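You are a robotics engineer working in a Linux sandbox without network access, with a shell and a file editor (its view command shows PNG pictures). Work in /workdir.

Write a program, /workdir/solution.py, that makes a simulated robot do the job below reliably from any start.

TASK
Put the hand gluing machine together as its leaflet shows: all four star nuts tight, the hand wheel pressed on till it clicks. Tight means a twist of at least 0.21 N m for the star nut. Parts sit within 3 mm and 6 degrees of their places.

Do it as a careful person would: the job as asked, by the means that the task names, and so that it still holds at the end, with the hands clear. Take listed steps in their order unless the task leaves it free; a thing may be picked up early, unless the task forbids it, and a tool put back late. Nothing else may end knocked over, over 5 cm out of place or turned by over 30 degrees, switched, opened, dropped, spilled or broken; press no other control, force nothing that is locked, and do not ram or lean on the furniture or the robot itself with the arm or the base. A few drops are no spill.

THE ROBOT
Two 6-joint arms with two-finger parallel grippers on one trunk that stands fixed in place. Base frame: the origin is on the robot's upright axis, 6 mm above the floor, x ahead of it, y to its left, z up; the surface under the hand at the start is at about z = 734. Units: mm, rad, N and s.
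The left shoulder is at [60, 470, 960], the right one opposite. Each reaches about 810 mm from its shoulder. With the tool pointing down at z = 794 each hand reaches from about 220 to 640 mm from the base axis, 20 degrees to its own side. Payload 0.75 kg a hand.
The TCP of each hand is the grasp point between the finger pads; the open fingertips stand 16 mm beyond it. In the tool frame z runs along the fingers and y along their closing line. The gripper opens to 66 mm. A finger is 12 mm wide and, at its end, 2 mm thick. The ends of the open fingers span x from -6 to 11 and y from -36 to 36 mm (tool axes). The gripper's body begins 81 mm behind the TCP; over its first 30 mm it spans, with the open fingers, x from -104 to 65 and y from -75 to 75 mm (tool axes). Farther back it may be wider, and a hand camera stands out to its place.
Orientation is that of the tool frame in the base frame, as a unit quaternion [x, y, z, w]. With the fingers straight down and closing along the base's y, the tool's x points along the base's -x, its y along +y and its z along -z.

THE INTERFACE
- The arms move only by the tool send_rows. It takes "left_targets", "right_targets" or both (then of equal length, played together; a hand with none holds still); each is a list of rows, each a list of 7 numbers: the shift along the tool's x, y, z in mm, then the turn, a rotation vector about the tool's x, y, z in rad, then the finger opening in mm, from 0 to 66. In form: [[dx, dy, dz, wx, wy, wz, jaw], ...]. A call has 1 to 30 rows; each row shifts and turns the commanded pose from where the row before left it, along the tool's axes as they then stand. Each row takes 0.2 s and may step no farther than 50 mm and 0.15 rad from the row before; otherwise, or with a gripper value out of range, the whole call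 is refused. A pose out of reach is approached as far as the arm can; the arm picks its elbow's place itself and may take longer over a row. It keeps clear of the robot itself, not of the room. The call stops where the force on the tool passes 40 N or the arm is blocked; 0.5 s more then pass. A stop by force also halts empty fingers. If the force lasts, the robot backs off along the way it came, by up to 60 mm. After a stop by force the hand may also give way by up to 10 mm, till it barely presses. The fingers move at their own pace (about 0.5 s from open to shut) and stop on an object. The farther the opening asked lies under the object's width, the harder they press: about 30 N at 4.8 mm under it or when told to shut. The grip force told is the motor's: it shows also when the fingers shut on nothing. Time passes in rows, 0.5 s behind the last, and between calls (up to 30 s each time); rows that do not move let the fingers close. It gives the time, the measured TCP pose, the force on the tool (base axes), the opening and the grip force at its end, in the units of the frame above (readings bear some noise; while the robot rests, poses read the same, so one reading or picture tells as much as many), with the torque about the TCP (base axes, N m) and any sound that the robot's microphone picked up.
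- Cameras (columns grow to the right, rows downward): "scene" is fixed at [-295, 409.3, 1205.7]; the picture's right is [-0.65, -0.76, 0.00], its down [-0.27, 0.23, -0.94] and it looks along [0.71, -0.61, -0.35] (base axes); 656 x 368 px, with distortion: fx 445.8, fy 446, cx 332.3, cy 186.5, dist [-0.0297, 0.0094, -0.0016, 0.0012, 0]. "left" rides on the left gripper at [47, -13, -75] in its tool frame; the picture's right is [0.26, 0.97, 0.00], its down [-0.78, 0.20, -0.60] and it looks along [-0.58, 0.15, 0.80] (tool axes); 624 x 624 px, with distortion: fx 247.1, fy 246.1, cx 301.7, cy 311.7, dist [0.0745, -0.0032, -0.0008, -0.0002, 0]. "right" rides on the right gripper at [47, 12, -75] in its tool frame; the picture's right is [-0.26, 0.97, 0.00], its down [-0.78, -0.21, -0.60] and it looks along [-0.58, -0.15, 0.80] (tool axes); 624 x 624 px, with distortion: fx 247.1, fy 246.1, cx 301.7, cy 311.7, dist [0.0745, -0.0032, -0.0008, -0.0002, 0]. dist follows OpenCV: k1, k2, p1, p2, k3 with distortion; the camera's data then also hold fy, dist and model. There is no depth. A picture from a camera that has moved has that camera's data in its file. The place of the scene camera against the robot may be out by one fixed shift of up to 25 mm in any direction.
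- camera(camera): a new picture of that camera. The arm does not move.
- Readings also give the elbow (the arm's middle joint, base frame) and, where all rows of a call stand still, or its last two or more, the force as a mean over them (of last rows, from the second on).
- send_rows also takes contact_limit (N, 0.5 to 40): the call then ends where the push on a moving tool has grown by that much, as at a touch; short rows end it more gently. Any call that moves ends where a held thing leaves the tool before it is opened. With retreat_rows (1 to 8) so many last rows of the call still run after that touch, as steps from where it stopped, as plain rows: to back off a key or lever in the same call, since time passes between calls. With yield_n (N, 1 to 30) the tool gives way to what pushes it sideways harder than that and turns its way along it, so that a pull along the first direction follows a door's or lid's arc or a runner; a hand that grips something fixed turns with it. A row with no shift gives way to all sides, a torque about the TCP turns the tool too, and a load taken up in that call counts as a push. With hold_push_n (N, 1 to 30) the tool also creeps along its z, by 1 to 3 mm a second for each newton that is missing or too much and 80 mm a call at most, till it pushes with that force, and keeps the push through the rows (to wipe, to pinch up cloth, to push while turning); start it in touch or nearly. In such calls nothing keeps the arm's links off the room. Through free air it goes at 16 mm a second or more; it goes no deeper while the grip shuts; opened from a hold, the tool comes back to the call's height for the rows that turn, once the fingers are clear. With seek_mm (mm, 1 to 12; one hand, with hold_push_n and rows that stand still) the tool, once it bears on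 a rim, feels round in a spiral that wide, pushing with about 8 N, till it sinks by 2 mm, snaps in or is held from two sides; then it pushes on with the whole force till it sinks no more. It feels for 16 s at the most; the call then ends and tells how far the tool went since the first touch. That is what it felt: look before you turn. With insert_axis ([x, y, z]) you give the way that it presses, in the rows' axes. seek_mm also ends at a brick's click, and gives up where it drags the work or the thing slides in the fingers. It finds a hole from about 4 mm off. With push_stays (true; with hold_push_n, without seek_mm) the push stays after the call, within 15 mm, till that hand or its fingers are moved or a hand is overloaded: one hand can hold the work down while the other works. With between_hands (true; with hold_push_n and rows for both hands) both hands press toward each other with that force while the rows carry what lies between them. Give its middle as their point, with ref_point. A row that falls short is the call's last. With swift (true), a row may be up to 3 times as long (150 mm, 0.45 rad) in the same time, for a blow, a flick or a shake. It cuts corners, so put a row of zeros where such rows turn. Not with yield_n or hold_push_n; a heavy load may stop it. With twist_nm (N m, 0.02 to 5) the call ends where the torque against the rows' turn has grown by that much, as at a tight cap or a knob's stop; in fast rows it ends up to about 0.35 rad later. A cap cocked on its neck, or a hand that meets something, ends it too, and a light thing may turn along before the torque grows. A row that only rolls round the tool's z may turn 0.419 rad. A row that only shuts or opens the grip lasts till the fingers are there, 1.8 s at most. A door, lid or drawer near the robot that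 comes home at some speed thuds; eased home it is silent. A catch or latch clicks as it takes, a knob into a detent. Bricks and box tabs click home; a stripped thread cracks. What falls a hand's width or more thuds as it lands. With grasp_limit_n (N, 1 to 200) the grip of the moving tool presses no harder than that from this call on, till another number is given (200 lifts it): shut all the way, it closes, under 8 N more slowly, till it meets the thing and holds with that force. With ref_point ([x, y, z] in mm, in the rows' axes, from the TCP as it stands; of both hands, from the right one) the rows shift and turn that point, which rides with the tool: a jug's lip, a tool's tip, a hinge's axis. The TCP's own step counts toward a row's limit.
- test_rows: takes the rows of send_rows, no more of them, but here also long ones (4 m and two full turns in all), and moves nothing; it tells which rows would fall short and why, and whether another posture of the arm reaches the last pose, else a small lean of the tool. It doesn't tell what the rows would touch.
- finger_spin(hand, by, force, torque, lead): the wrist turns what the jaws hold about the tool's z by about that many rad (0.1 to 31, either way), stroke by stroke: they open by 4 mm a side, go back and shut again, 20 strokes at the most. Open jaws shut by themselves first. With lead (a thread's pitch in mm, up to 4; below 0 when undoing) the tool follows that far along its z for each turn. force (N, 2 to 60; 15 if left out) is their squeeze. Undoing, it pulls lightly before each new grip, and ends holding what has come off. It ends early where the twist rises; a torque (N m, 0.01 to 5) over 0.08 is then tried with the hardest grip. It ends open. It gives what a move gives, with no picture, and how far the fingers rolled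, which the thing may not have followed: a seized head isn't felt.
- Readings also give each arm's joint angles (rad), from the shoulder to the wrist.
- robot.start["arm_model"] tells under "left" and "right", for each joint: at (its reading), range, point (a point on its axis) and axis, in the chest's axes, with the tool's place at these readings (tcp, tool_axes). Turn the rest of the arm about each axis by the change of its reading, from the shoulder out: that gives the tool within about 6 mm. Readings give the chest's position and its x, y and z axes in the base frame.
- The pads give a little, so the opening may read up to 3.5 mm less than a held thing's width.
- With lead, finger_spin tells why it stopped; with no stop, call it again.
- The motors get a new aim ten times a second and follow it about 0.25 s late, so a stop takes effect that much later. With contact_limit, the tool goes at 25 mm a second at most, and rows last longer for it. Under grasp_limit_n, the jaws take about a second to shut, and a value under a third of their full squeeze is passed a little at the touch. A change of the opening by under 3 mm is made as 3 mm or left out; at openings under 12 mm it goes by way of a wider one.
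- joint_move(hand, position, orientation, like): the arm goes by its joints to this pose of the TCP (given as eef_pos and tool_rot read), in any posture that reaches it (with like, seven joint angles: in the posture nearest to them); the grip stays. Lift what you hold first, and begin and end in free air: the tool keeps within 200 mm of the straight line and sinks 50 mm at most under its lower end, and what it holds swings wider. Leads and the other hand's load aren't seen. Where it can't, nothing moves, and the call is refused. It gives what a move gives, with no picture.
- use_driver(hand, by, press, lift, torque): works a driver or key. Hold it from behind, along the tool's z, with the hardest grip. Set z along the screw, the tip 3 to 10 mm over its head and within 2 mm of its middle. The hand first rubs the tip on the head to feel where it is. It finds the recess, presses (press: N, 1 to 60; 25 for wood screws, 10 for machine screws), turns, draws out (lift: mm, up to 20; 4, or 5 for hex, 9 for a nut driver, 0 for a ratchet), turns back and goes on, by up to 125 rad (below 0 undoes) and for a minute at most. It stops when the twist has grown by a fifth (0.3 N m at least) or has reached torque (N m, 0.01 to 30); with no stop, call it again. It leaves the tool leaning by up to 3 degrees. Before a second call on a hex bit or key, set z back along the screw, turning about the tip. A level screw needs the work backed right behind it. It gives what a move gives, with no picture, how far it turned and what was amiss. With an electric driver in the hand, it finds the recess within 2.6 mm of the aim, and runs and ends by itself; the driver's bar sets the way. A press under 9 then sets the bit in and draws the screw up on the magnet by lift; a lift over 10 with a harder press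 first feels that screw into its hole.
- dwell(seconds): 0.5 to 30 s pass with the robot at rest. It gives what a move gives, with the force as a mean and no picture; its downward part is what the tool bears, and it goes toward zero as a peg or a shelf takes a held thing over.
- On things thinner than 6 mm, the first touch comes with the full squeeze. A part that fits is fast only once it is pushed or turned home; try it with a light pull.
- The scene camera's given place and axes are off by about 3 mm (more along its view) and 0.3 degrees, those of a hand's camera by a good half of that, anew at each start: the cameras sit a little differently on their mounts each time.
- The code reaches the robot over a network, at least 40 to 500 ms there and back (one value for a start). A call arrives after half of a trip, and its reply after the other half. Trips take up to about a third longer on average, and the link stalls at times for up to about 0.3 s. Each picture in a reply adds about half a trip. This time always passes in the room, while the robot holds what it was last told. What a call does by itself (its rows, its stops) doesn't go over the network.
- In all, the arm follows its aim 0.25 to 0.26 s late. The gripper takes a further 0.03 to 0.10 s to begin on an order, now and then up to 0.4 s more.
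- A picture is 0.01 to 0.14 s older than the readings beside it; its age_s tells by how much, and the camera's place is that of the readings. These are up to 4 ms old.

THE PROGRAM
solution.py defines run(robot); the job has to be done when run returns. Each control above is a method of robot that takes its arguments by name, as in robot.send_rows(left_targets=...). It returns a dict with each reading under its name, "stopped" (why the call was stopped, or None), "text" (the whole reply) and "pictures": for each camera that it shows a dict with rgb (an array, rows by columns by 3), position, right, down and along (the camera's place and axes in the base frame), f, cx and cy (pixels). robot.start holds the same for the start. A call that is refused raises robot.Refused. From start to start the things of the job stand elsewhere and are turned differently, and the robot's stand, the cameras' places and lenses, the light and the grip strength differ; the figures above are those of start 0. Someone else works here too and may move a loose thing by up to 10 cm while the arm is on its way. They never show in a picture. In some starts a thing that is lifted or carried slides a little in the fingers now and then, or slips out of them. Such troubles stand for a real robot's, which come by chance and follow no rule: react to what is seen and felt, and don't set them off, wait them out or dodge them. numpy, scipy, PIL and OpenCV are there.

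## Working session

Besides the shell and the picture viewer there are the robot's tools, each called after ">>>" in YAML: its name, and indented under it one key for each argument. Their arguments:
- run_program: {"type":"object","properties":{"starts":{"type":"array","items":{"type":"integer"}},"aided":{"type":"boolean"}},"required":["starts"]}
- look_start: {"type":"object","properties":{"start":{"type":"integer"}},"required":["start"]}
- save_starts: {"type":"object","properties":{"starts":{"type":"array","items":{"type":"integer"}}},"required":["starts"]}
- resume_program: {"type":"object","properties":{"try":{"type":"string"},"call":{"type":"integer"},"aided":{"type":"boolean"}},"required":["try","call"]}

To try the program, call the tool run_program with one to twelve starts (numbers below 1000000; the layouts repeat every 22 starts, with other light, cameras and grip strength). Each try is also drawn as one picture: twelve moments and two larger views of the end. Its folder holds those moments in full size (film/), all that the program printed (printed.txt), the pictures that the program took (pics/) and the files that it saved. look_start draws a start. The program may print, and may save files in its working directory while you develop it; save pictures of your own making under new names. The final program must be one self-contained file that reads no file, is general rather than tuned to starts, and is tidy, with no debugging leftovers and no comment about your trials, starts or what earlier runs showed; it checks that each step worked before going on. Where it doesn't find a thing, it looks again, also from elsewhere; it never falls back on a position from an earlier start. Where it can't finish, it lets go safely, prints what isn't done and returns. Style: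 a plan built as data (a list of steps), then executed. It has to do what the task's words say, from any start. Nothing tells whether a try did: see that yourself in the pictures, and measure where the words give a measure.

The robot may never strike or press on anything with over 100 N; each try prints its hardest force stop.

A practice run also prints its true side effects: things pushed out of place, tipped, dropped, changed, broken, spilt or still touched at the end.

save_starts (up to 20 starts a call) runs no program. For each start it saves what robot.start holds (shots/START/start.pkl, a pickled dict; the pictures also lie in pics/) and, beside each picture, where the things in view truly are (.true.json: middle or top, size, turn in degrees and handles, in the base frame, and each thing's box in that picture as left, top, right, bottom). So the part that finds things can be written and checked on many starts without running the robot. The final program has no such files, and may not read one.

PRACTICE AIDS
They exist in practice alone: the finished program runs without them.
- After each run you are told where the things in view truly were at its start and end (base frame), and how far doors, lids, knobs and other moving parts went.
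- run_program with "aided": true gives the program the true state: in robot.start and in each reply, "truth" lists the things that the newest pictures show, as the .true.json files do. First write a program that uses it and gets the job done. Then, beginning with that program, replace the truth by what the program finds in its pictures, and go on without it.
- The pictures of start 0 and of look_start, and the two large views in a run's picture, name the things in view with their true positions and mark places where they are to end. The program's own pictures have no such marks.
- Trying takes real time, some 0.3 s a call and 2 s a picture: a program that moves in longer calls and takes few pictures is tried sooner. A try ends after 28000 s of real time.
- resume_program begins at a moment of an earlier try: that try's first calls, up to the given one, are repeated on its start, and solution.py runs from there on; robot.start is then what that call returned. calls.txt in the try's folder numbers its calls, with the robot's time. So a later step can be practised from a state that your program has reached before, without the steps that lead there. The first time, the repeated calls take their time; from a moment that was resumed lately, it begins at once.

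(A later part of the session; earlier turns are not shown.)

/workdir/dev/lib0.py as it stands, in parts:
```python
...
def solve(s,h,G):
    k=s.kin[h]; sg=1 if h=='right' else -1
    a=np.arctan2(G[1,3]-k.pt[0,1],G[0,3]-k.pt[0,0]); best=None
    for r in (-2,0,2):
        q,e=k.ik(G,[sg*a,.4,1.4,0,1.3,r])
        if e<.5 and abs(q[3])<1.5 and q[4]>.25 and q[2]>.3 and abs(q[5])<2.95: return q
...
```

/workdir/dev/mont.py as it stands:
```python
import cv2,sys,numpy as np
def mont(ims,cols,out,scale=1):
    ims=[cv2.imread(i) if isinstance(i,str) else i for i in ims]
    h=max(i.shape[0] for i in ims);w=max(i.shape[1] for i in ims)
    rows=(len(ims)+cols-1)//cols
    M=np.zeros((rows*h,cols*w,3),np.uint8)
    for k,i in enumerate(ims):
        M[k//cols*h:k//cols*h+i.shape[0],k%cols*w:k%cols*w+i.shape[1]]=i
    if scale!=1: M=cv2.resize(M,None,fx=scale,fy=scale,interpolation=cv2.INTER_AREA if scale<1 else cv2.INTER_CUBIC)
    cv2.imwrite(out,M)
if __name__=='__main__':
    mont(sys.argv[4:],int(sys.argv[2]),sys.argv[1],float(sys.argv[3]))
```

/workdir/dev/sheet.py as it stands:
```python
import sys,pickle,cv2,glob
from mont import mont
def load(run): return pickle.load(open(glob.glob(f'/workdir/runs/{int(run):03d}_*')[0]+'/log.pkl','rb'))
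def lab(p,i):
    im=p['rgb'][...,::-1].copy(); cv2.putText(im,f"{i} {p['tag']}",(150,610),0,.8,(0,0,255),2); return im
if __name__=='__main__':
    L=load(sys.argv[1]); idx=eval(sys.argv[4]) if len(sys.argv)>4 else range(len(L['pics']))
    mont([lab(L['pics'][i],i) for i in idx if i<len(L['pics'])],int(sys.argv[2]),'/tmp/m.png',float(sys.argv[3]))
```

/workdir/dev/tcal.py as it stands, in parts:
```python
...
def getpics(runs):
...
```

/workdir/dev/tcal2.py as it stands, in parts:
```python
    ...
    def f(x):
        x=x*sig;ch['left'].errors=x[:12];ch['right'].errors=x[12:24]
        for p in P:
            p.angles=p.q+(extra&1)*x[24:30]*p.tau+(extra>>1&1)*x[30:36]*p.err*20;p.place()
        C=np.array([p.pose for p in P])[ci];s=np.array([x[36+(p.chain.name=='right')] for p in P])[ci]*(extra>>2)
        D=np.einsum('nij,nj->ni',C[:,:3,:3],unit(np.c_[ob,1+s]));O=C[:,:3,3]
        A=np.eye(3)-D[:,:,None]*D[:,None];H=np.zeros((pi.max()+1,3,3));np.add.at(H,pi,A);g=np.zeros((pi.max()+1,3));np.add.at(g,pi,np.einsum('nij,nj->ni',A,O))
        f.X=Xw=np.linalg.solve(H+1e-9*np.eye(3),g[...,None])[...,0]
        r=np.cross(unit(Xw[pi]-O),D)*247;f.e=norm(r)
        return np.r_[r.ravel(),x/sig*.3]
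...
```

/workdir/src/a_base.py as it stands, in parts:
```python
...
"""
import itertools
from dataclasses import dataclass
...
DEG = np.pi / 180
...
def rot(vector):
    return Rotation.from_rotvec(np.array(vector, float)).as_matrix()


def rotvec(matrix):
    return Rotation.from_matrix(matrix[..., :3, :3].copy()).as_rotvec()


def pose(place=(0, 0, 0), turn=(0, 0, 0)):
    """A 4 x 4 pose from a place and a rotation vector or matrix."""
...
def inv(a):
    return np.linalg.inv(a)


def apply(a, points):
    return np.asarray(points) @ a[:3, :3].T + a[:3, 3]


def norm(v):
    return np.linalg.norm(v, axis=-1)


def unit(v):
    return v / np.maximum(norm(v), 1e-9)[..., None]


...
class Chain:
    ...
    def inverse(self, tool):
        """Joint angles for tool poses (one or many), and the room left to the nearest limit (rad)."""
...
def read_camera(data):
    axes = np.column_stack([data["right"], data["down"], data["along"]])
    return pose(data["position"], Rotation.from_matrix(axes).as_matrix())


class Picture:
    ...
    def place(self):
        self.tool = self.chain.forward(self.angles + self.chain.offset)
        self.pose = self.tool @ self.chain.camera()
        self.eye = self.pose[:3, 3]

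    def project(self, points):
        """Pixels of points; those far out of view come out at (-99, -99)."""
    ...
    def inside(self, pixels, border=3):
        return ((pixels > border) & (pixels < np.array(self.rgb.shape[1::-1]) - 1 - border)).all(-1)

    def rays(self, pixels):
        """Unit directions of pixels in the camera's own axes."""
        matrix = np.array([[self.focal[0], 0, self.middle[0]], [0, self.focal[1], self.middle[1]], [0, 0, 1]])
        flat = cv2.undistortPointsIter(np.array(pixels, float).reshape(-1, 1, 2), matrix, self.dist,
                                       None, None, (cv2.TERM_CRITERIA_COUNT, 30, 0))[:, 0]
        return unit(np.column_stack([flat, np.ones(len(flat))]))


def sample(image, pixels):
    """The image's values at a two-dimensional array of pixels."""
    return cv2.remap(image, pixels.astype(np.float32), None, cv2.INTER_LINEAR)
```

```bash
cd /workdir/dev; cat > cal2.py <<'E'
from tcal import *
from mont import mont
def calibrated(runs):
    ch,P=getpics([6,7]+runs)
    m=np.r_[[1e3]*6,1,1,1,[1e3]*3]
    for c in ch.values():
        M=np.mean([inv(p.tool)@read_camera(p.raw) for p in P if p.chain is c and p.id[0]<8],0);c.mount=pose(M[:3,3],Rotation.from_matrix(M[:3,:3]).as_matrix())
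    for p in P: p.angles=p.chain.inverse(read_camera(p.raw)@inv(p.chain.mount))[0]
    ch['left'].errors=np.array([8.15,-3.34,5.11,-39.06,-9.09,33.13,-3.73,1.78,1.39,-.69,-.72,-.81])/m
    ch['right'].errors=np.array([12.45,1.38,-7.17,-20.98,-12.61,35.26,1.25,-.88,-3.05,.24,3.49,2.53])/m
    for p in P:p.place()
    return {p.id:p for p in P}
def plane(p,F,o,a,b,ra,rb,s,grid=10,gamma=1):
    A,B=np.meshgrid(np.arange(ra[0],ra[1],s),np.arange(rb[1],rb[0],-s));W=apply(F,np.array(o)+A[...,None]*np.array(a)+B[...,None]*np.array(b))
    im=cv2.remap(p.rgb[...,::-1],p.project(W).astype('f4'),None,cv2.INTER_CUBIC);im=(255*(im/255)**gamma).astype('u1')
    if grid:
        ov=im.copy()
        for v in range(-1000,1000,grid):
            x=int(round((v-ra[0])/s));y=int(round((rb[1]-v)/s))
            cv2.line(ov,(x,0),(x,9999),(255,255,0));cv2.line(ov,(0,y),(9999,y),(255,255,0))
        im=cv2.addWeighted(im,.75,ov,.25,0)
        for v in range(-1000,1000,grid*(2 if grid/s<36 else 1)):
            cv2.putText(im,str(v),(int((v-ra[0])/s)-8,12),0,.4,(0,0,255));cv2.putText(im,str(v),(0,int((rb[1]-v)/s)+4),0,.4,(0,0,255))
    return im
E
python3 - <<'E'
from cal2 import *
V=calibrated([9]);ims=[]
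for i,a in ((3,X),(9,Y),(21,Y)): ims.append(plane(V[9,i],V[9,i+1].tool,[0,0,0],a,-Z,(-125,100),(-25,260),.35,gamma=.55))
for i,a,o in ((7,X,-14*Y),(13,Y,5*X),(25,Y,0*X)): ims.append(plane(V[9,i],V[9,i+1].tool,o,a,-Z,(-56,56),(-25,95),.175,gamma=.55))
for i in (3,9,21,7,13,25):print(apply(inv(V[9,i+1].tool),V[9,i].eye),V[9,i+1].opening)
mont(ims,3,'/tmp/m.png')
E
```

```text
[   4.2  -299.07  -75.28] 66.0
[-299.04   -6.74  -75.42] 65.8
[298.86   3.35 -74.83] 66.0
[   8.39 -216.51  -13.39] 24.2
[-217.28  -10.44  -14.56] 24.2
[216.22  10.25 -12.63] 24.6
```

View /tmp/m.png

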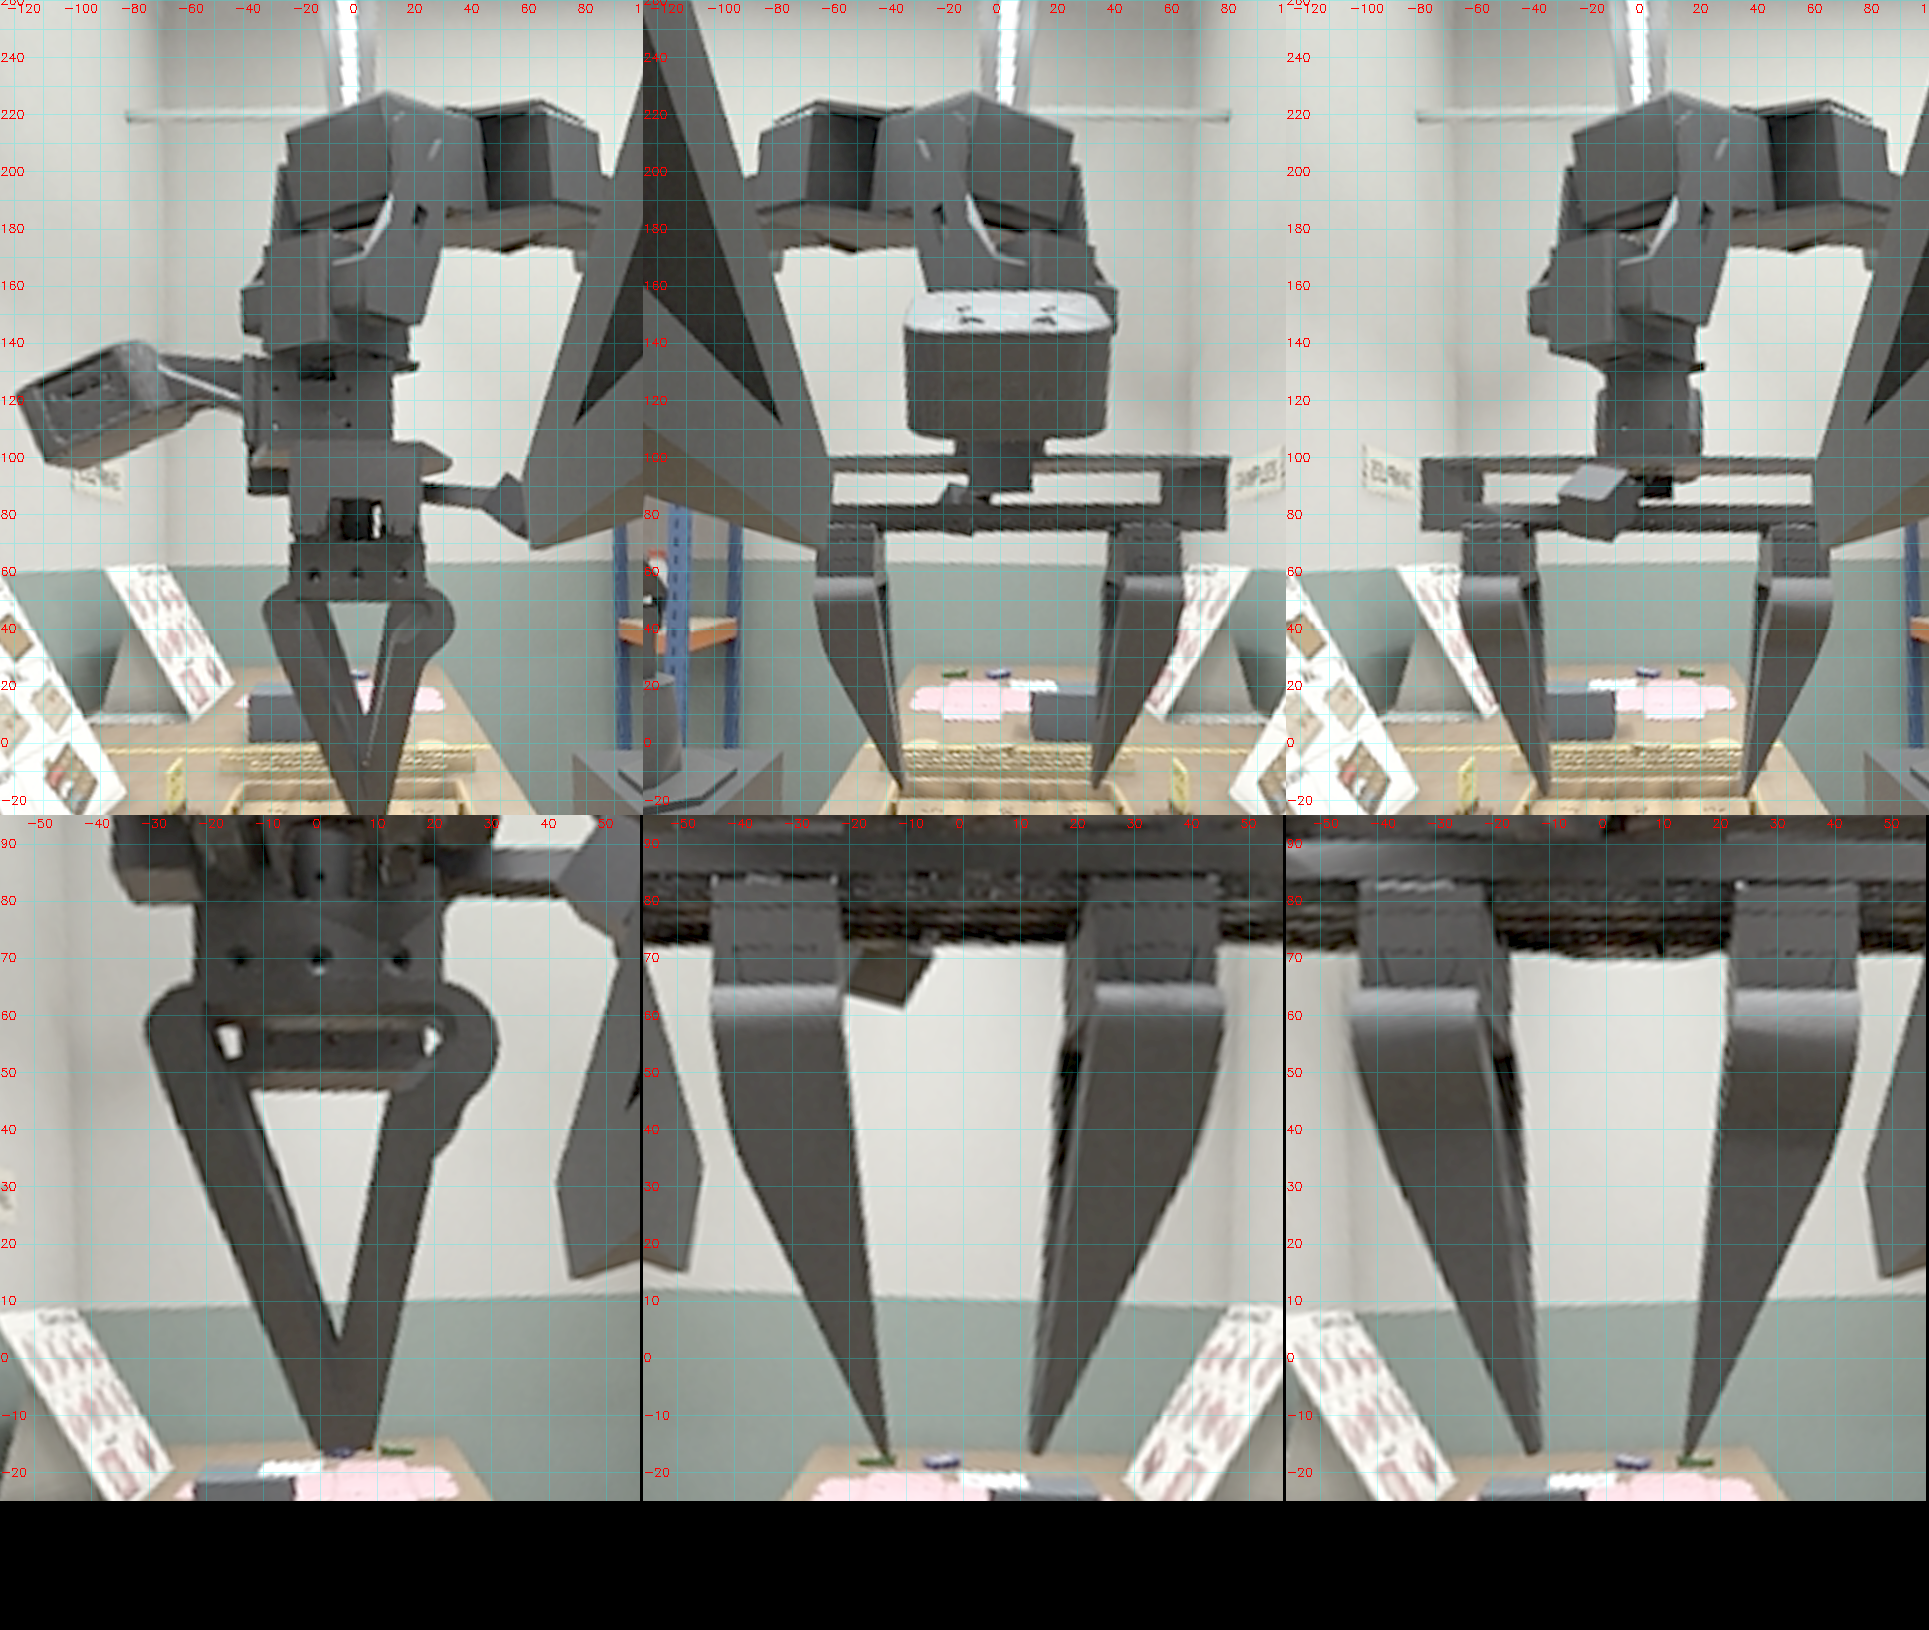

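```bash
cd /workdir/dev; python3 - <<'E'
from cal2 import *
V=calibrated([9]);ims=[]
def F(x,y,yaw,z=738): return pose([x,y,z],yaw*DEG*Z)
ims.append(plane(V[7,17],F(505,-591,-6),[0,0,16],X,Y,(-75,75),(-40,40),.16,5))
ims.append(plane(V[7,7],F(303,-3,-1),[0,0,16],X,Y,(-75,75),(-40,40),.16,5))
ims.append(plane(V[7,26],F(486,-395,4),[0,0,27],X,Y,(0,150),(-100,30),.25,10))
ims.append(plane(V[6,35],F(486,-395,4),[0,0,27],X,Y,(-120,120),(-100,30),.255,10))
ims.append(np.c_[plane(V[7,50],F(358,95,119),[0,0,17],X,Y,(-22,22),(-25,25),.12,5,.6).T,].T)
ims[-1]=np.hstack([ims[-1],plane(V[7,12],F(306,-444,21),[0,0,34],X,Y,(-45,45),(-33.3,33.3),.16,5,.6)])
ims.append(plane(V[7,58],F(548,123,134+90),[0,0,10],X,Y,(-55,55),(-25,25),.12,5))
mont(ims,2,'/tmp/m.png')
E
```

```text
(no output)
```

View /tmp/m.png

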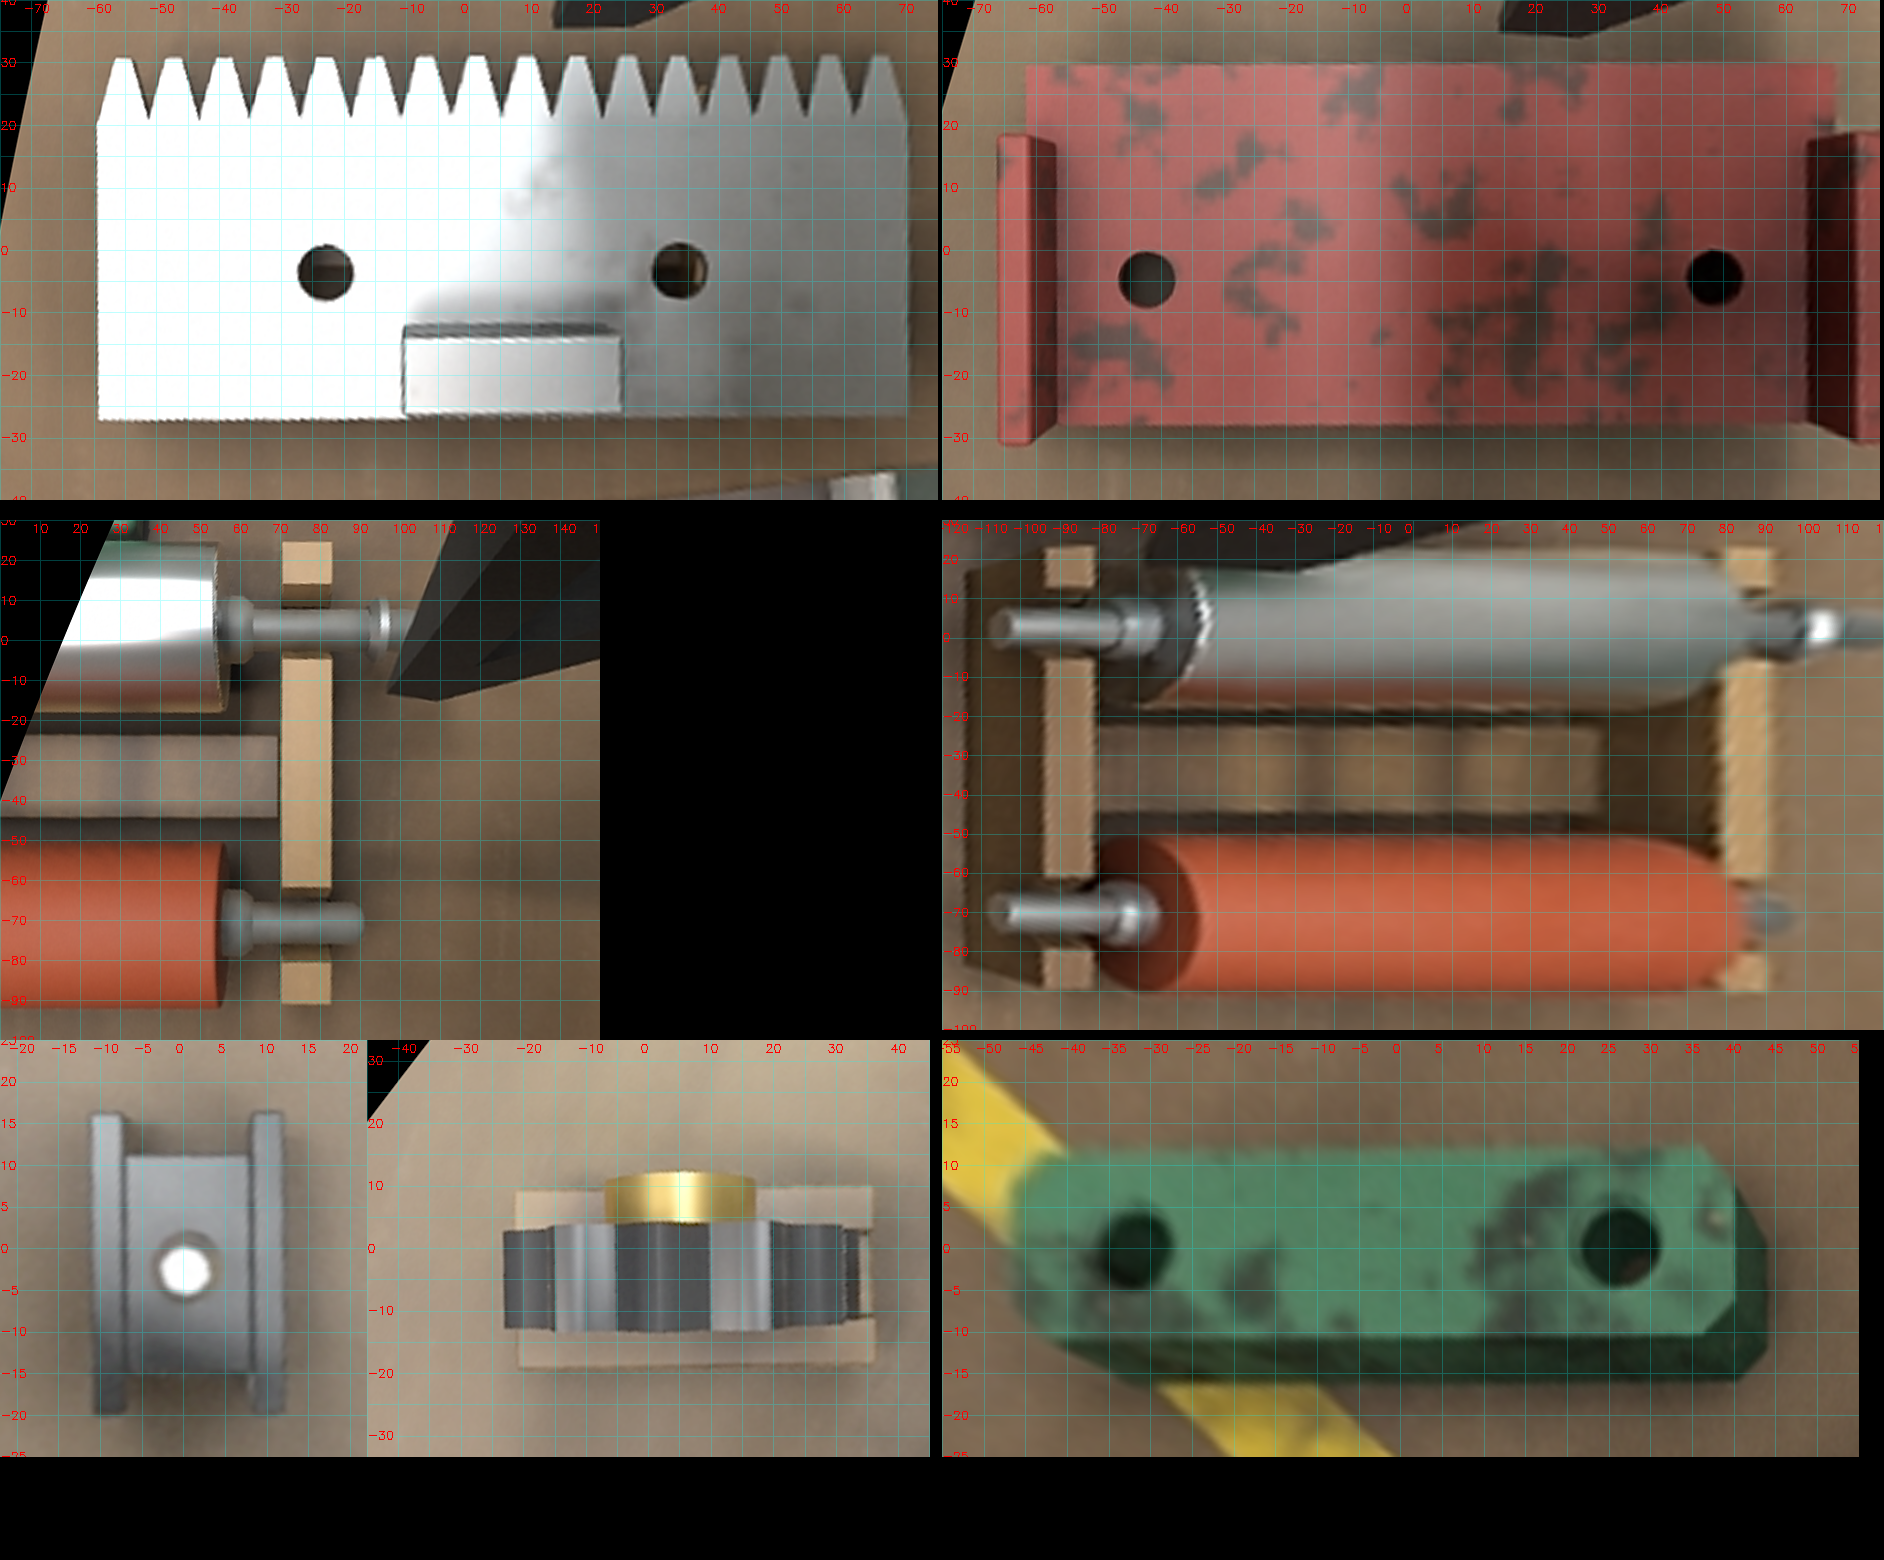

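```bash
cd /workdir/src; cat > b_geom.py <<'E'
from a_base import *
# ---------------------------------------------------------------- shapes

class Shape:
    """A union of convex solids, each given by its corners, with round holes (middle, normal, radius)."""

    def __init__(self, solids, holes=(), step=2.0):
        self.corners = np.vstack(solids)
        self.low, self.high = self.corners.min(0), self.corners.max(0)
        self.middle = (self.low + self.high) / 2
        self.radius = norm(self.corners - self.middle).max()
        hulls = [ConvexHull(solid) for solid in solids]
        faces = [np.unique(hull.equations.round(4), axis=0) for hull in hulls]
        self.faces = np.vstack(faces)
        self.first = np.cumsum([0] + [len(f) for f in faces[:-1]])
        edges = np.concatenate([self.hull_edges(hull, step) for hull in hulls])
        point, _, one, other = edges.transpose(1, 0, 2)
        free = (self.distance(point + 0.3 * one - 0.1 * other) > 0) & (self.distance(point + 0.3 * other - 0.1 * one) > 0)
        self.edges = np.concatenate([edges[free]] + [self.hole_edges(*hole) for hole in holes])
        self.cloud = thinned(np.vstack([self.corners, point]), 4.0)

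    @staticmethod
    def hull_edges(hull, step):
        """Samples along a solid's edges: point, direction, and the normals of the two faces that meet."""
        found = []
        for i, k in itertools.product(range(len(hull.simplices)), range(3)):
            one, other = hull.equations[[i, hull.neighbors[i, k]], :3]
            if hull.neighbors[i, k] > i and one @ other < 0.995:
                a, b = hull.points[np.delete(hull.simplices[i], k)]
                count = max(1, int(norm(b - a) / step))
                found += [(a + (b - a) * (n + 0.5) / count, unit(b - a), one, other) for n in range(count)]
        return np.array(found)

    @staticmethod
    def hole_edges(middle, normal, radius):
        spokes = rot(np.outer(np.arange(24) * 15 * DEG, normal)) @ X
        return np.array([(middle + radius * s, np.cross(normal, s), normal, normal) for s in spokes])

    def distance(self, points):
        """How far points lie outside the shape, at the least; negative inside."""
        heights = points @ self.faces[:, :3].T + self.faces[:, 3]
        return np.maximum.reduceat(heights, self.first, axis=-1).min(-1)

    def hides(self, eye, points):
        """Whether the shape stands between the eye and each of the points."""
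        at_eye = self.faces[:, :3] @ eye + self.faces[:, 3]
        rate = (points - eye) @ self.faces[:, :3].T + 1e-9
        cross = -at_eye / rate
        enter = np.maximum.reduceat(np.where(rate < 0, cross, 0), self.first, axis=1)
        leave = np.minimum.reduceat(np.where(rate > 0, cross, 1), self.first, axis=1)
        return (enter < leave).any(1)

    def outline(self, eye):
        """The edges that show from the eye: points, directions, outward directions, and which are contours."""
        point, along, one, other = self.edges.transpose(1, 0, 2)
        view = unit(eye - point)
        front, back = (view * one).sum(1), (view * other).sum(1)
        fold = (one * other).sum(1)
        contour = front * back < 0
        keep = contour | ((np.minimum(front, back) > 0.12) & ((fold < 0.6) | (fold > 0.999)))
        return point[keep], along[keep], unit(one + other)[keep], contour[keep]


def thinned(points, cell):
    return points[np.unique(np.floor(points / cell), axis=0, return_index=True)[1]]


def box(x, y, z):
    """Corners of a box; each side is a pair of bounds or a half width."""
    return np.array(list(itertools.product(*[(-v, v) if np.isscalar(v) else v for v in (x, y, z)])), float)


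def turned(profile, x=0.0, y=0.0, sides=20):
    """Corners of an upright round solid from (height, radius) pairs."""
    angles = np.arange(sides) * 2 * np.pi / sides
    return np.array([(x + r * np.cos(a), y + r * np.sin(a), z) for z, r in profile for a in angles])


def along_y(profile, sides=24):
    return turned(profile, sides=sides)[:, [0, 2, 1]]


def stacked(*levels):
    """Corners of a solid from rectangles (x bounds, y bounds, height)."""
    return np.vstack([box(x, y, (z,)) for x, y, z in levels])


def mirrored(solid, axes):
    """The solid and its mirror images across the named axes."""
    return [solid * [sx, sy, 1] for sx in ((1, -1) if "x" in axes else (1,)) for sy in ((1, -1) if "y" in axes else (1,))]


def lobes(count, inner, outer, low, high):
    """The solids of a star-shaped knob."""
    half = np.pi / count
    lobe = np.array([(r * np.cos(a), r * np.sin(a), z) for z in (low, high)
                     for a, r in ((0, -1), (-half, inner), (-half / 5, outer), (half / 5, outer), (half, inner))])
    return [lobe @ rot(2 * half * k * Z).T for k in range(count)]


def finger_solids(opening):
    finger = stacked(((-0.5, 9.5), (0, 2), 16), ((-21, 23), (5, 26), -35), ((-28, 29), (7, 29), -52), (20, (7, 30), -78))
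    return mirrored(finger + opening / 2 * Y, "y")


BODY = [box(20, 76, (-101, -76)), box((-40, 32), 42, (-135, -80)), box((-119, -38), 25, (-142, -96)),
        box((20, 66), 25, (-95, -67)), turned([(-230, 44), (-130, 44)], sides=8)]


@functools.cache
def hand_shape(opening, with_body=True):
    return Shape(finger_solids(opening) + (BODY if with_body else []), step=8.0)


# ---------------------------------------------------------------- fitting models to pictures

def in_sight(picture, points, screens):
    """Which points show in the picture, behind neither its own fingers nor a (shape, pose) of screens."""
    seen = picture.inside(picture.project(points))
    for shape, place in [(hand_shape(round(picture.opening), False), picture.tool), *screens]:
        local, eye = apply(inv(place), points), apply(inv(place), picture.eye)
        near = seen & (norm(np.cross(unit(local - eye), shape.middle - eye)) < shape.radius)
        if near.any():
            seen[near] = ~shape.hides(eye, local[near])
    return seen


def edge_matches(picture, shape, place, screens, reach):
    """Looks across each edge of the placed shape for edges in the picture, up to `reach` mm away.

    Returns for each edge sample how its pixel moves across the edge with a shift and a turn of
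    the shape, pixels per mm, and the offsets and strengths of the picture's edges beside it.
    """
    point, along, outward, _ = shape.outline(apply(inv(place), picture.eye))
    seen = in_sight(picture, apply(place, point + 0.6 * outward), [(shape, place), *screens])
    point, along = point[seen], along[seen]
    if len(point) < 8:
        return None
    pixel = picture.project(apply(place, point))
    moves = np.stack([picture.project(apply(place, point + 0.1 * axis)) - pixel for axis in (X, Y, Z)], -1) * 10
    tangent = np.einsum("nij,nj->ni", moves, along)
    scale = np.sqrt((moves ** 2).sum((1, 2)) / 2)
    weight = np.minimum(norm(tangent) / scale, 1)
    tangent = unit(tangent)
    normal = tangent[:, ::-1] * [1, -1]
    slope = np.einsum("ni,nij->nj", normal, moves)
    span = min(reach * np.median(scale) + 2, 25)
    steps = np.arange(-span, span + 0.1, 0.5)
    strip = pixel[:, None] + steps[:, None] * normal[:, None]
    gx, gy = (sample(g, strip) for g in picture.gradients())
    across = norm(gx * normal[:, :1, None] + gy * normal[:, 1:, None])
    aside = norm(gx * tangent[:, :1, None] + gy * tangent[:, 1:, None])
    before, here, after = across[:, :-2], across[:, 1:-1], across[:, 2:]
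    peak = (here > before) & (here >= after) & (here > 1.5 * aside[:, 1:-1]) & picture.inside(strip[:, 1:-1])
    offset = steps[1:-1] + 0.25 * (after - before) / np.maximum(2 * here - before - after, 1e-6)
    strength = peak * here ** 2 / (here ** 2 + 25)
    best = np.argsort(-strength, axis=1)[:, :6]
    return (np.hstack([slope, np.cross(point - shape.middle, slope)]), scale, weight,
            np.take_along_axis(offset * peak, best, 1), np.take_along_axis(strength, best, 1))


def moved_by(shape, place, change):
    """The pose after a shift and a turn about the shape's middle, in the shape's own axes."""
    return place @ pose(shape.middle + change[:3], change[3:]) @ pose(-shape.middle)


def fit(shape, place, pictures, slack, axes=None, screens=(), reach=3.0, prior=None):
    """Fits a shape's pose to the edges in the pictures; returns it with a score from 0 to 1.

    `slack` tells how far the pose may well lie from `prior`, as shifts and turns in `axes`.
    """
    prior = place if prior is None else prior
    axes = pose(apply(prior, shape.middle)) if axes is None else axes

    def strain(candidate):
        error = inv(axes) @ candidate @ inv(prior) @ axes
        return np.r_[error[:3, 3], rotvec(error)] / slack

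    score = 0.0
    for span in (reach, max(reach / 3, 1.0), 0.8):
        matches = [m for m in (edge_matches(p, shape, place, screens, span) for p in pictures) if m]
        if not matches:
            return place, 0.0
        slopes, scale, weight, offset, strength = (np.concatenate(m) for m in zip(*matches))
        pull = strain(place)
        spring = np.column_stack([strain(moved_by(shape, place, 1e-4 * e)) - pull for e in np.eye(6)]) * 1e4
        change = np.zeros(6)
        for share in np.geomspace(0.7, 0.15, 10):
            width = np.maximum(share * span * scale, 0.7)[:, None]
            belief = strength * np.exp(-0.5 * ((offset - (slopes @ change)[:, None]) / width) ** 2)
            aim = (belief * offset).sum(1) / (belief.sum(1) + 1e-9)
            trust = weight * belief.sum(1) / (belief.sum(1) + 0.5) / np.maximum(width[:, 0], 1.2) ** 2
            change = np.linalg.solve((slopes.T * trust) @ slopes + spring.T @ spring,
                                     slopes.T @ (trust * aim) - spring.T @ pull)
        miss = (offset - (slopes @ change)[:, None]) / np.maximum(0.5 * scale, 0.9)[:, None]
        score = weight @ (strength * np.exp(-0.5 * miss ** 2)).max(1) / (weight.sum() + 3)
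        place = moved_by(shape, place, change)
    return place, score
E
python3 - <<'E'
s=open('a_base.py').read()
s=s.replace('import itertools','import functools\nimport itertools')
s=s.replace('''    def rays(self''','''    @functools.lru_cache(maxsize=24)
    def gradients(self):
        """Colour gradients along columns and rows, with dark tones stretched."""
        tones = cv2.GaussianBlur(20 * np.sqrt(self.rgb.astype(np.float32) + 10), (0, 0), 0.6)
        return [cv2.Scharr(tones, -1, dx, 1 - dx) / 32 for dx in (1, 0)]

    def rays(self''')
open('a_base.py','w').write(s)
E
cd ../dev; cat > mfit.py <<'E'
from cal2 import *
from b_geom import *
def draw(p,things,center=None,half=None,n=600,gamma=.75,screens=()):
    C=p.eye;sh,pl=things[0];c=apply(pl,sh.middle) if center is None else np.array(center,float);half=half or sh.radius*1.25
    d=unit(c-C);a=unit(np.cross(d,Z));b=np.cross(a,d)
    im=plane(p,np.eye(4),c,a,b,(-half,half),(-half,half),2*half/n,0,gamma)[:n,:n].copy()
    for sh,pl in things:
        pt,al,out,_=sh.outline(apply(inv(pl),C));ok=in_sight(p,apply(pl,pt+.6*out),list(things)+list(screens));W=apply(pl,pt[ok])-C
        W=W*(norm(c-C)/(W@d))[:,None]
        for x,y in zip((W@a+half)*n/2/half,(half-W@b)*n/2/half):
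            if abs(x)<9999 and abs(y)<9999: cv2.circle(im,(int(x*16),int(y*16)),14,(255,0,255),-1,cv2.LINE_AA,4)
    cv2.putText(im,str(getattr(p,'id','')),(0,14),0,.5,(0,255,255));return im
def pfit(build,par,insts,fixed=(),its=(2,1.5,1,.8,.6),step=2.,slack=[5,5,3,.01,.01,.2]):
    "insts: list of [pose, pictures, screens]"
    names=[k for k in par if k not in fixed];par=dict(par);p0=dict(par)
    for span in its:
        sol,hol=build(**par);sh=Shape(sol,hol,step);rows=[];rhs=[];n=len(names);N=n+6*len(insts)
        for k,I in enumerate(insts):
            if span==its[0]: I[0],sc=fit(sh,I[0],I[1],np.array(slack),screens=I[2],reach=4)
        # derivative of each edge sample by each parameter
        pt=sh.edges[:,0];D=np.zeros((len(pt),n,3));Vs=np.vstack(sol);o=np.cumsum([0]+[len(s) for s in sol]);seg=[]
        for s,oo in zip(sol,o):
            h=ConvexHull(s);seg+=[tuple(sorted(oo+np.delete(t,k))) for t in h.simplices for k in range(3)]
        seg=np.array(list(set(seg)));A=Vs[seg[:,0]];B=Vs[seg[:,1]]-A
        bi=np.zeros(len(pt),int);bt=np.zeros(len(pt))
        for i,x in enumerate(pt):
            t=np.clip(((x-A)*B).sum(1)/(B*B).sum(1),0,1);bi[i]=norm(A+B*t[:,None]-x).argmin();bt[i]=t[bi[i]]
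        for j,nm in enumerate(names):
            s2,h2=build(**dict(par,**{nm:par[nm]+.01}));dV=(np.vstack(s2)-Vs)*100
            D[:,j]=dV[seg[bi,0]]*(1-bt[:,None])+dV[seg[bi,1]]*bt[:,None]
            if hol: e=np.concatenate([Shape.hole_edges(*h) for h in h2])[:,0];D[-len(e):,j]=(e-pt[-len(e):])*100
        from scipy.spatial import cKDTree;tree=cKDTree(pt);H=np.zeros((N,N));g=np.zeros(N);sc=[]
        for k,(pl,pics,scr) in enumerate(insts):
            for p in pics:
                m=edge_matches(p,sh,pl,scr,span)
                if not m:continue
                point,_,out,_=sh.outline(apply(inv(pl),p.eye));point=point[in_sight(p,apply(pl,point+.6*out),[(sh,pl),*scr])]
                sl,scale,w,off,st=m;Jm=np.zeros((len(sl),N));Jm[:,:n]=np.einsum('nj,nkj->nk',sl[:,:3],D[tree.query(point)[1]]);Jm[:,n+6*k:n+6*k+6]=sl
                b=st*np.exp(-.5*(off/np.maximum(.5*span*scale,.7)[:,None])**2);aim=(b*off).sum(1)/(b.sum(1)+1e-9);t=w*b.sum(1)/(b.sum(1)+.5)
                H+=(Jm.T*t)@Jm;g+=Jm.T@(t*aim);sc.append(b.max(1).mean())
        Hi=np.linalg.inv(H+np.eye(N)*1);d=Hi@g*1.2
        for j,nm in enumerate(names):par[nm]+=d[j]
        for k,I in enumerate(insts):I[0]=moved_by(sh,I[0],d[n+6*k:n+6*k+6])
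    print(build.__name__,'score %.2f'%np.mean(sc),' '.join(f'{k}={par[k]:.2f}'+('?' if Hi[j,j]>.1 else '') for j,k in enumerate(names)))
    for I in insts:print('   at',I[0][:3,3],rotvec(I[0])/DEG)
    sol,hol=build(**par);return Shape(sol,hol,step),par
def F(x,y,yaw,z=738): return pose([x,y,z],yaw*DEG*Z)
def near(V,X,n,runs=(6,7)):
    l=[p for p in V.values() if p.id[0] in runs and in_sight(p,np.array([X],float),[])[0]]
    return sorted(l,key=lambda p:norm(p.eye-X))[:n]
E
cat > m1.py <<'E'
from mfit import *
def frame(bx,by,bz,y0,y1,xi,xo,xt,zc,zt,cx,cy,sill,sx,sy,sr,sz,f0,f1,fy0,fy1,fz,fpx,fpy,pr,pt,pz,r0,r1,ry0,ry1,rz,rpx,rpy,l0,l1,ly0,ly1,lz):
    post=stacked(((xi,xo),(y0,y1),bz-1),((xi,xt),(y0,y1),zc),((xi+cx,xt),(y0+cy,y1-cy),zt))
    pin=lambda x,y,z:turned([(z-1,pr),(z+pz-3,pr),(z+pz,pt)],x,y,12)
    return [box(bx,by,(0,bz))]+mirrored(post,'xy')+mirrored(box(14,(y0,y1),(bz-1,sill)),'y')+mirrored(turned([(zt-1,sr),(sz-1,sr),(sz,sr-.8)],sx,sy,12),'xy')+mirrored(box((f0,f1),(fy0,fy1),(bz-1,fz)),'y')+mirrored(pin(fpx,fpy,fz),'y')+mirrored(box((r0,r1),(ry0,ry1),(bz-1,rz)),'y')+mirrored(pin(rpx,rpy,rz),'y')+mirrored(box((l0,l1),(ly0,ly1),(bz-1,lz)),'xy'),[]
if __name__=='__main__':
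    V=calibrated([9])
    par=dict(bx=79,by=108.5,bz=14,y0=77.5,y1=92,xi=13,xo=50,xt=41,zc=141,zt=145,cx=3,cy=3,sill=30,sx=28.5,sy=85,sr=4,sz=171,f0=-67,f1=-41,fy0=38,fy1=52,fz=66,fpx=-55,fpy=45,pr=3.6,pt=2.5,pz=9,r0=41,r1=67,ry0=21,ry1=35,rz=66,rpx=55,rpy=28,l0=32,l1=37,ly0=50,ly1=63,lz=20)
    I=[[F(431,-251,1),near(V,[431,-251,800],40),[]]]
    sh,par=pfit(frame,par,I,its=(5,5,4,3,2,1.5,1,.8,.6),step=3)
    pickle.dump((sh,I[0][0]),open('frame2.pkl','wb'))
    mont([draw(V[k],[(sh,I[0][0])],n=640,half=120) for k in ((7,45),(7,32),(6,11))],3,'/tmp/m.png')
E
time python3 m1.py
```

```text
frame score 0.65 bx=79.02 by=108.97 bz=10.52 y0=77.04 y1=90.85 xi=13.53 xo=50.16 xt=40.57 zc=138.11 zt=142.16 cx=3.66 cy=1.93 sill=25.82 sx=28.95 sy=84.00 sr=3.57 sz=166.33 f0=-67.45 f1=-40.62 fy0=38.37 fy1=51.38 fz=72.19 fpx=-55.01? fpy=45.31 pr=6.66 pt=-1.07? pz=2.17 r0=40.44 r1=67.60 ry0=21.59 ry1=34.37 rz=72.16 rpx=54.78? rpy=28.21 l0=30.69 l1=36.43 ly0=49.44 ly1=62.21 lz=18.42
   at [ 431.39 -251.48  740.02] [ 0.05 -0.06  0.95]
real	0m11.514s
user	0m20.741s
sys	0m0.379s
```

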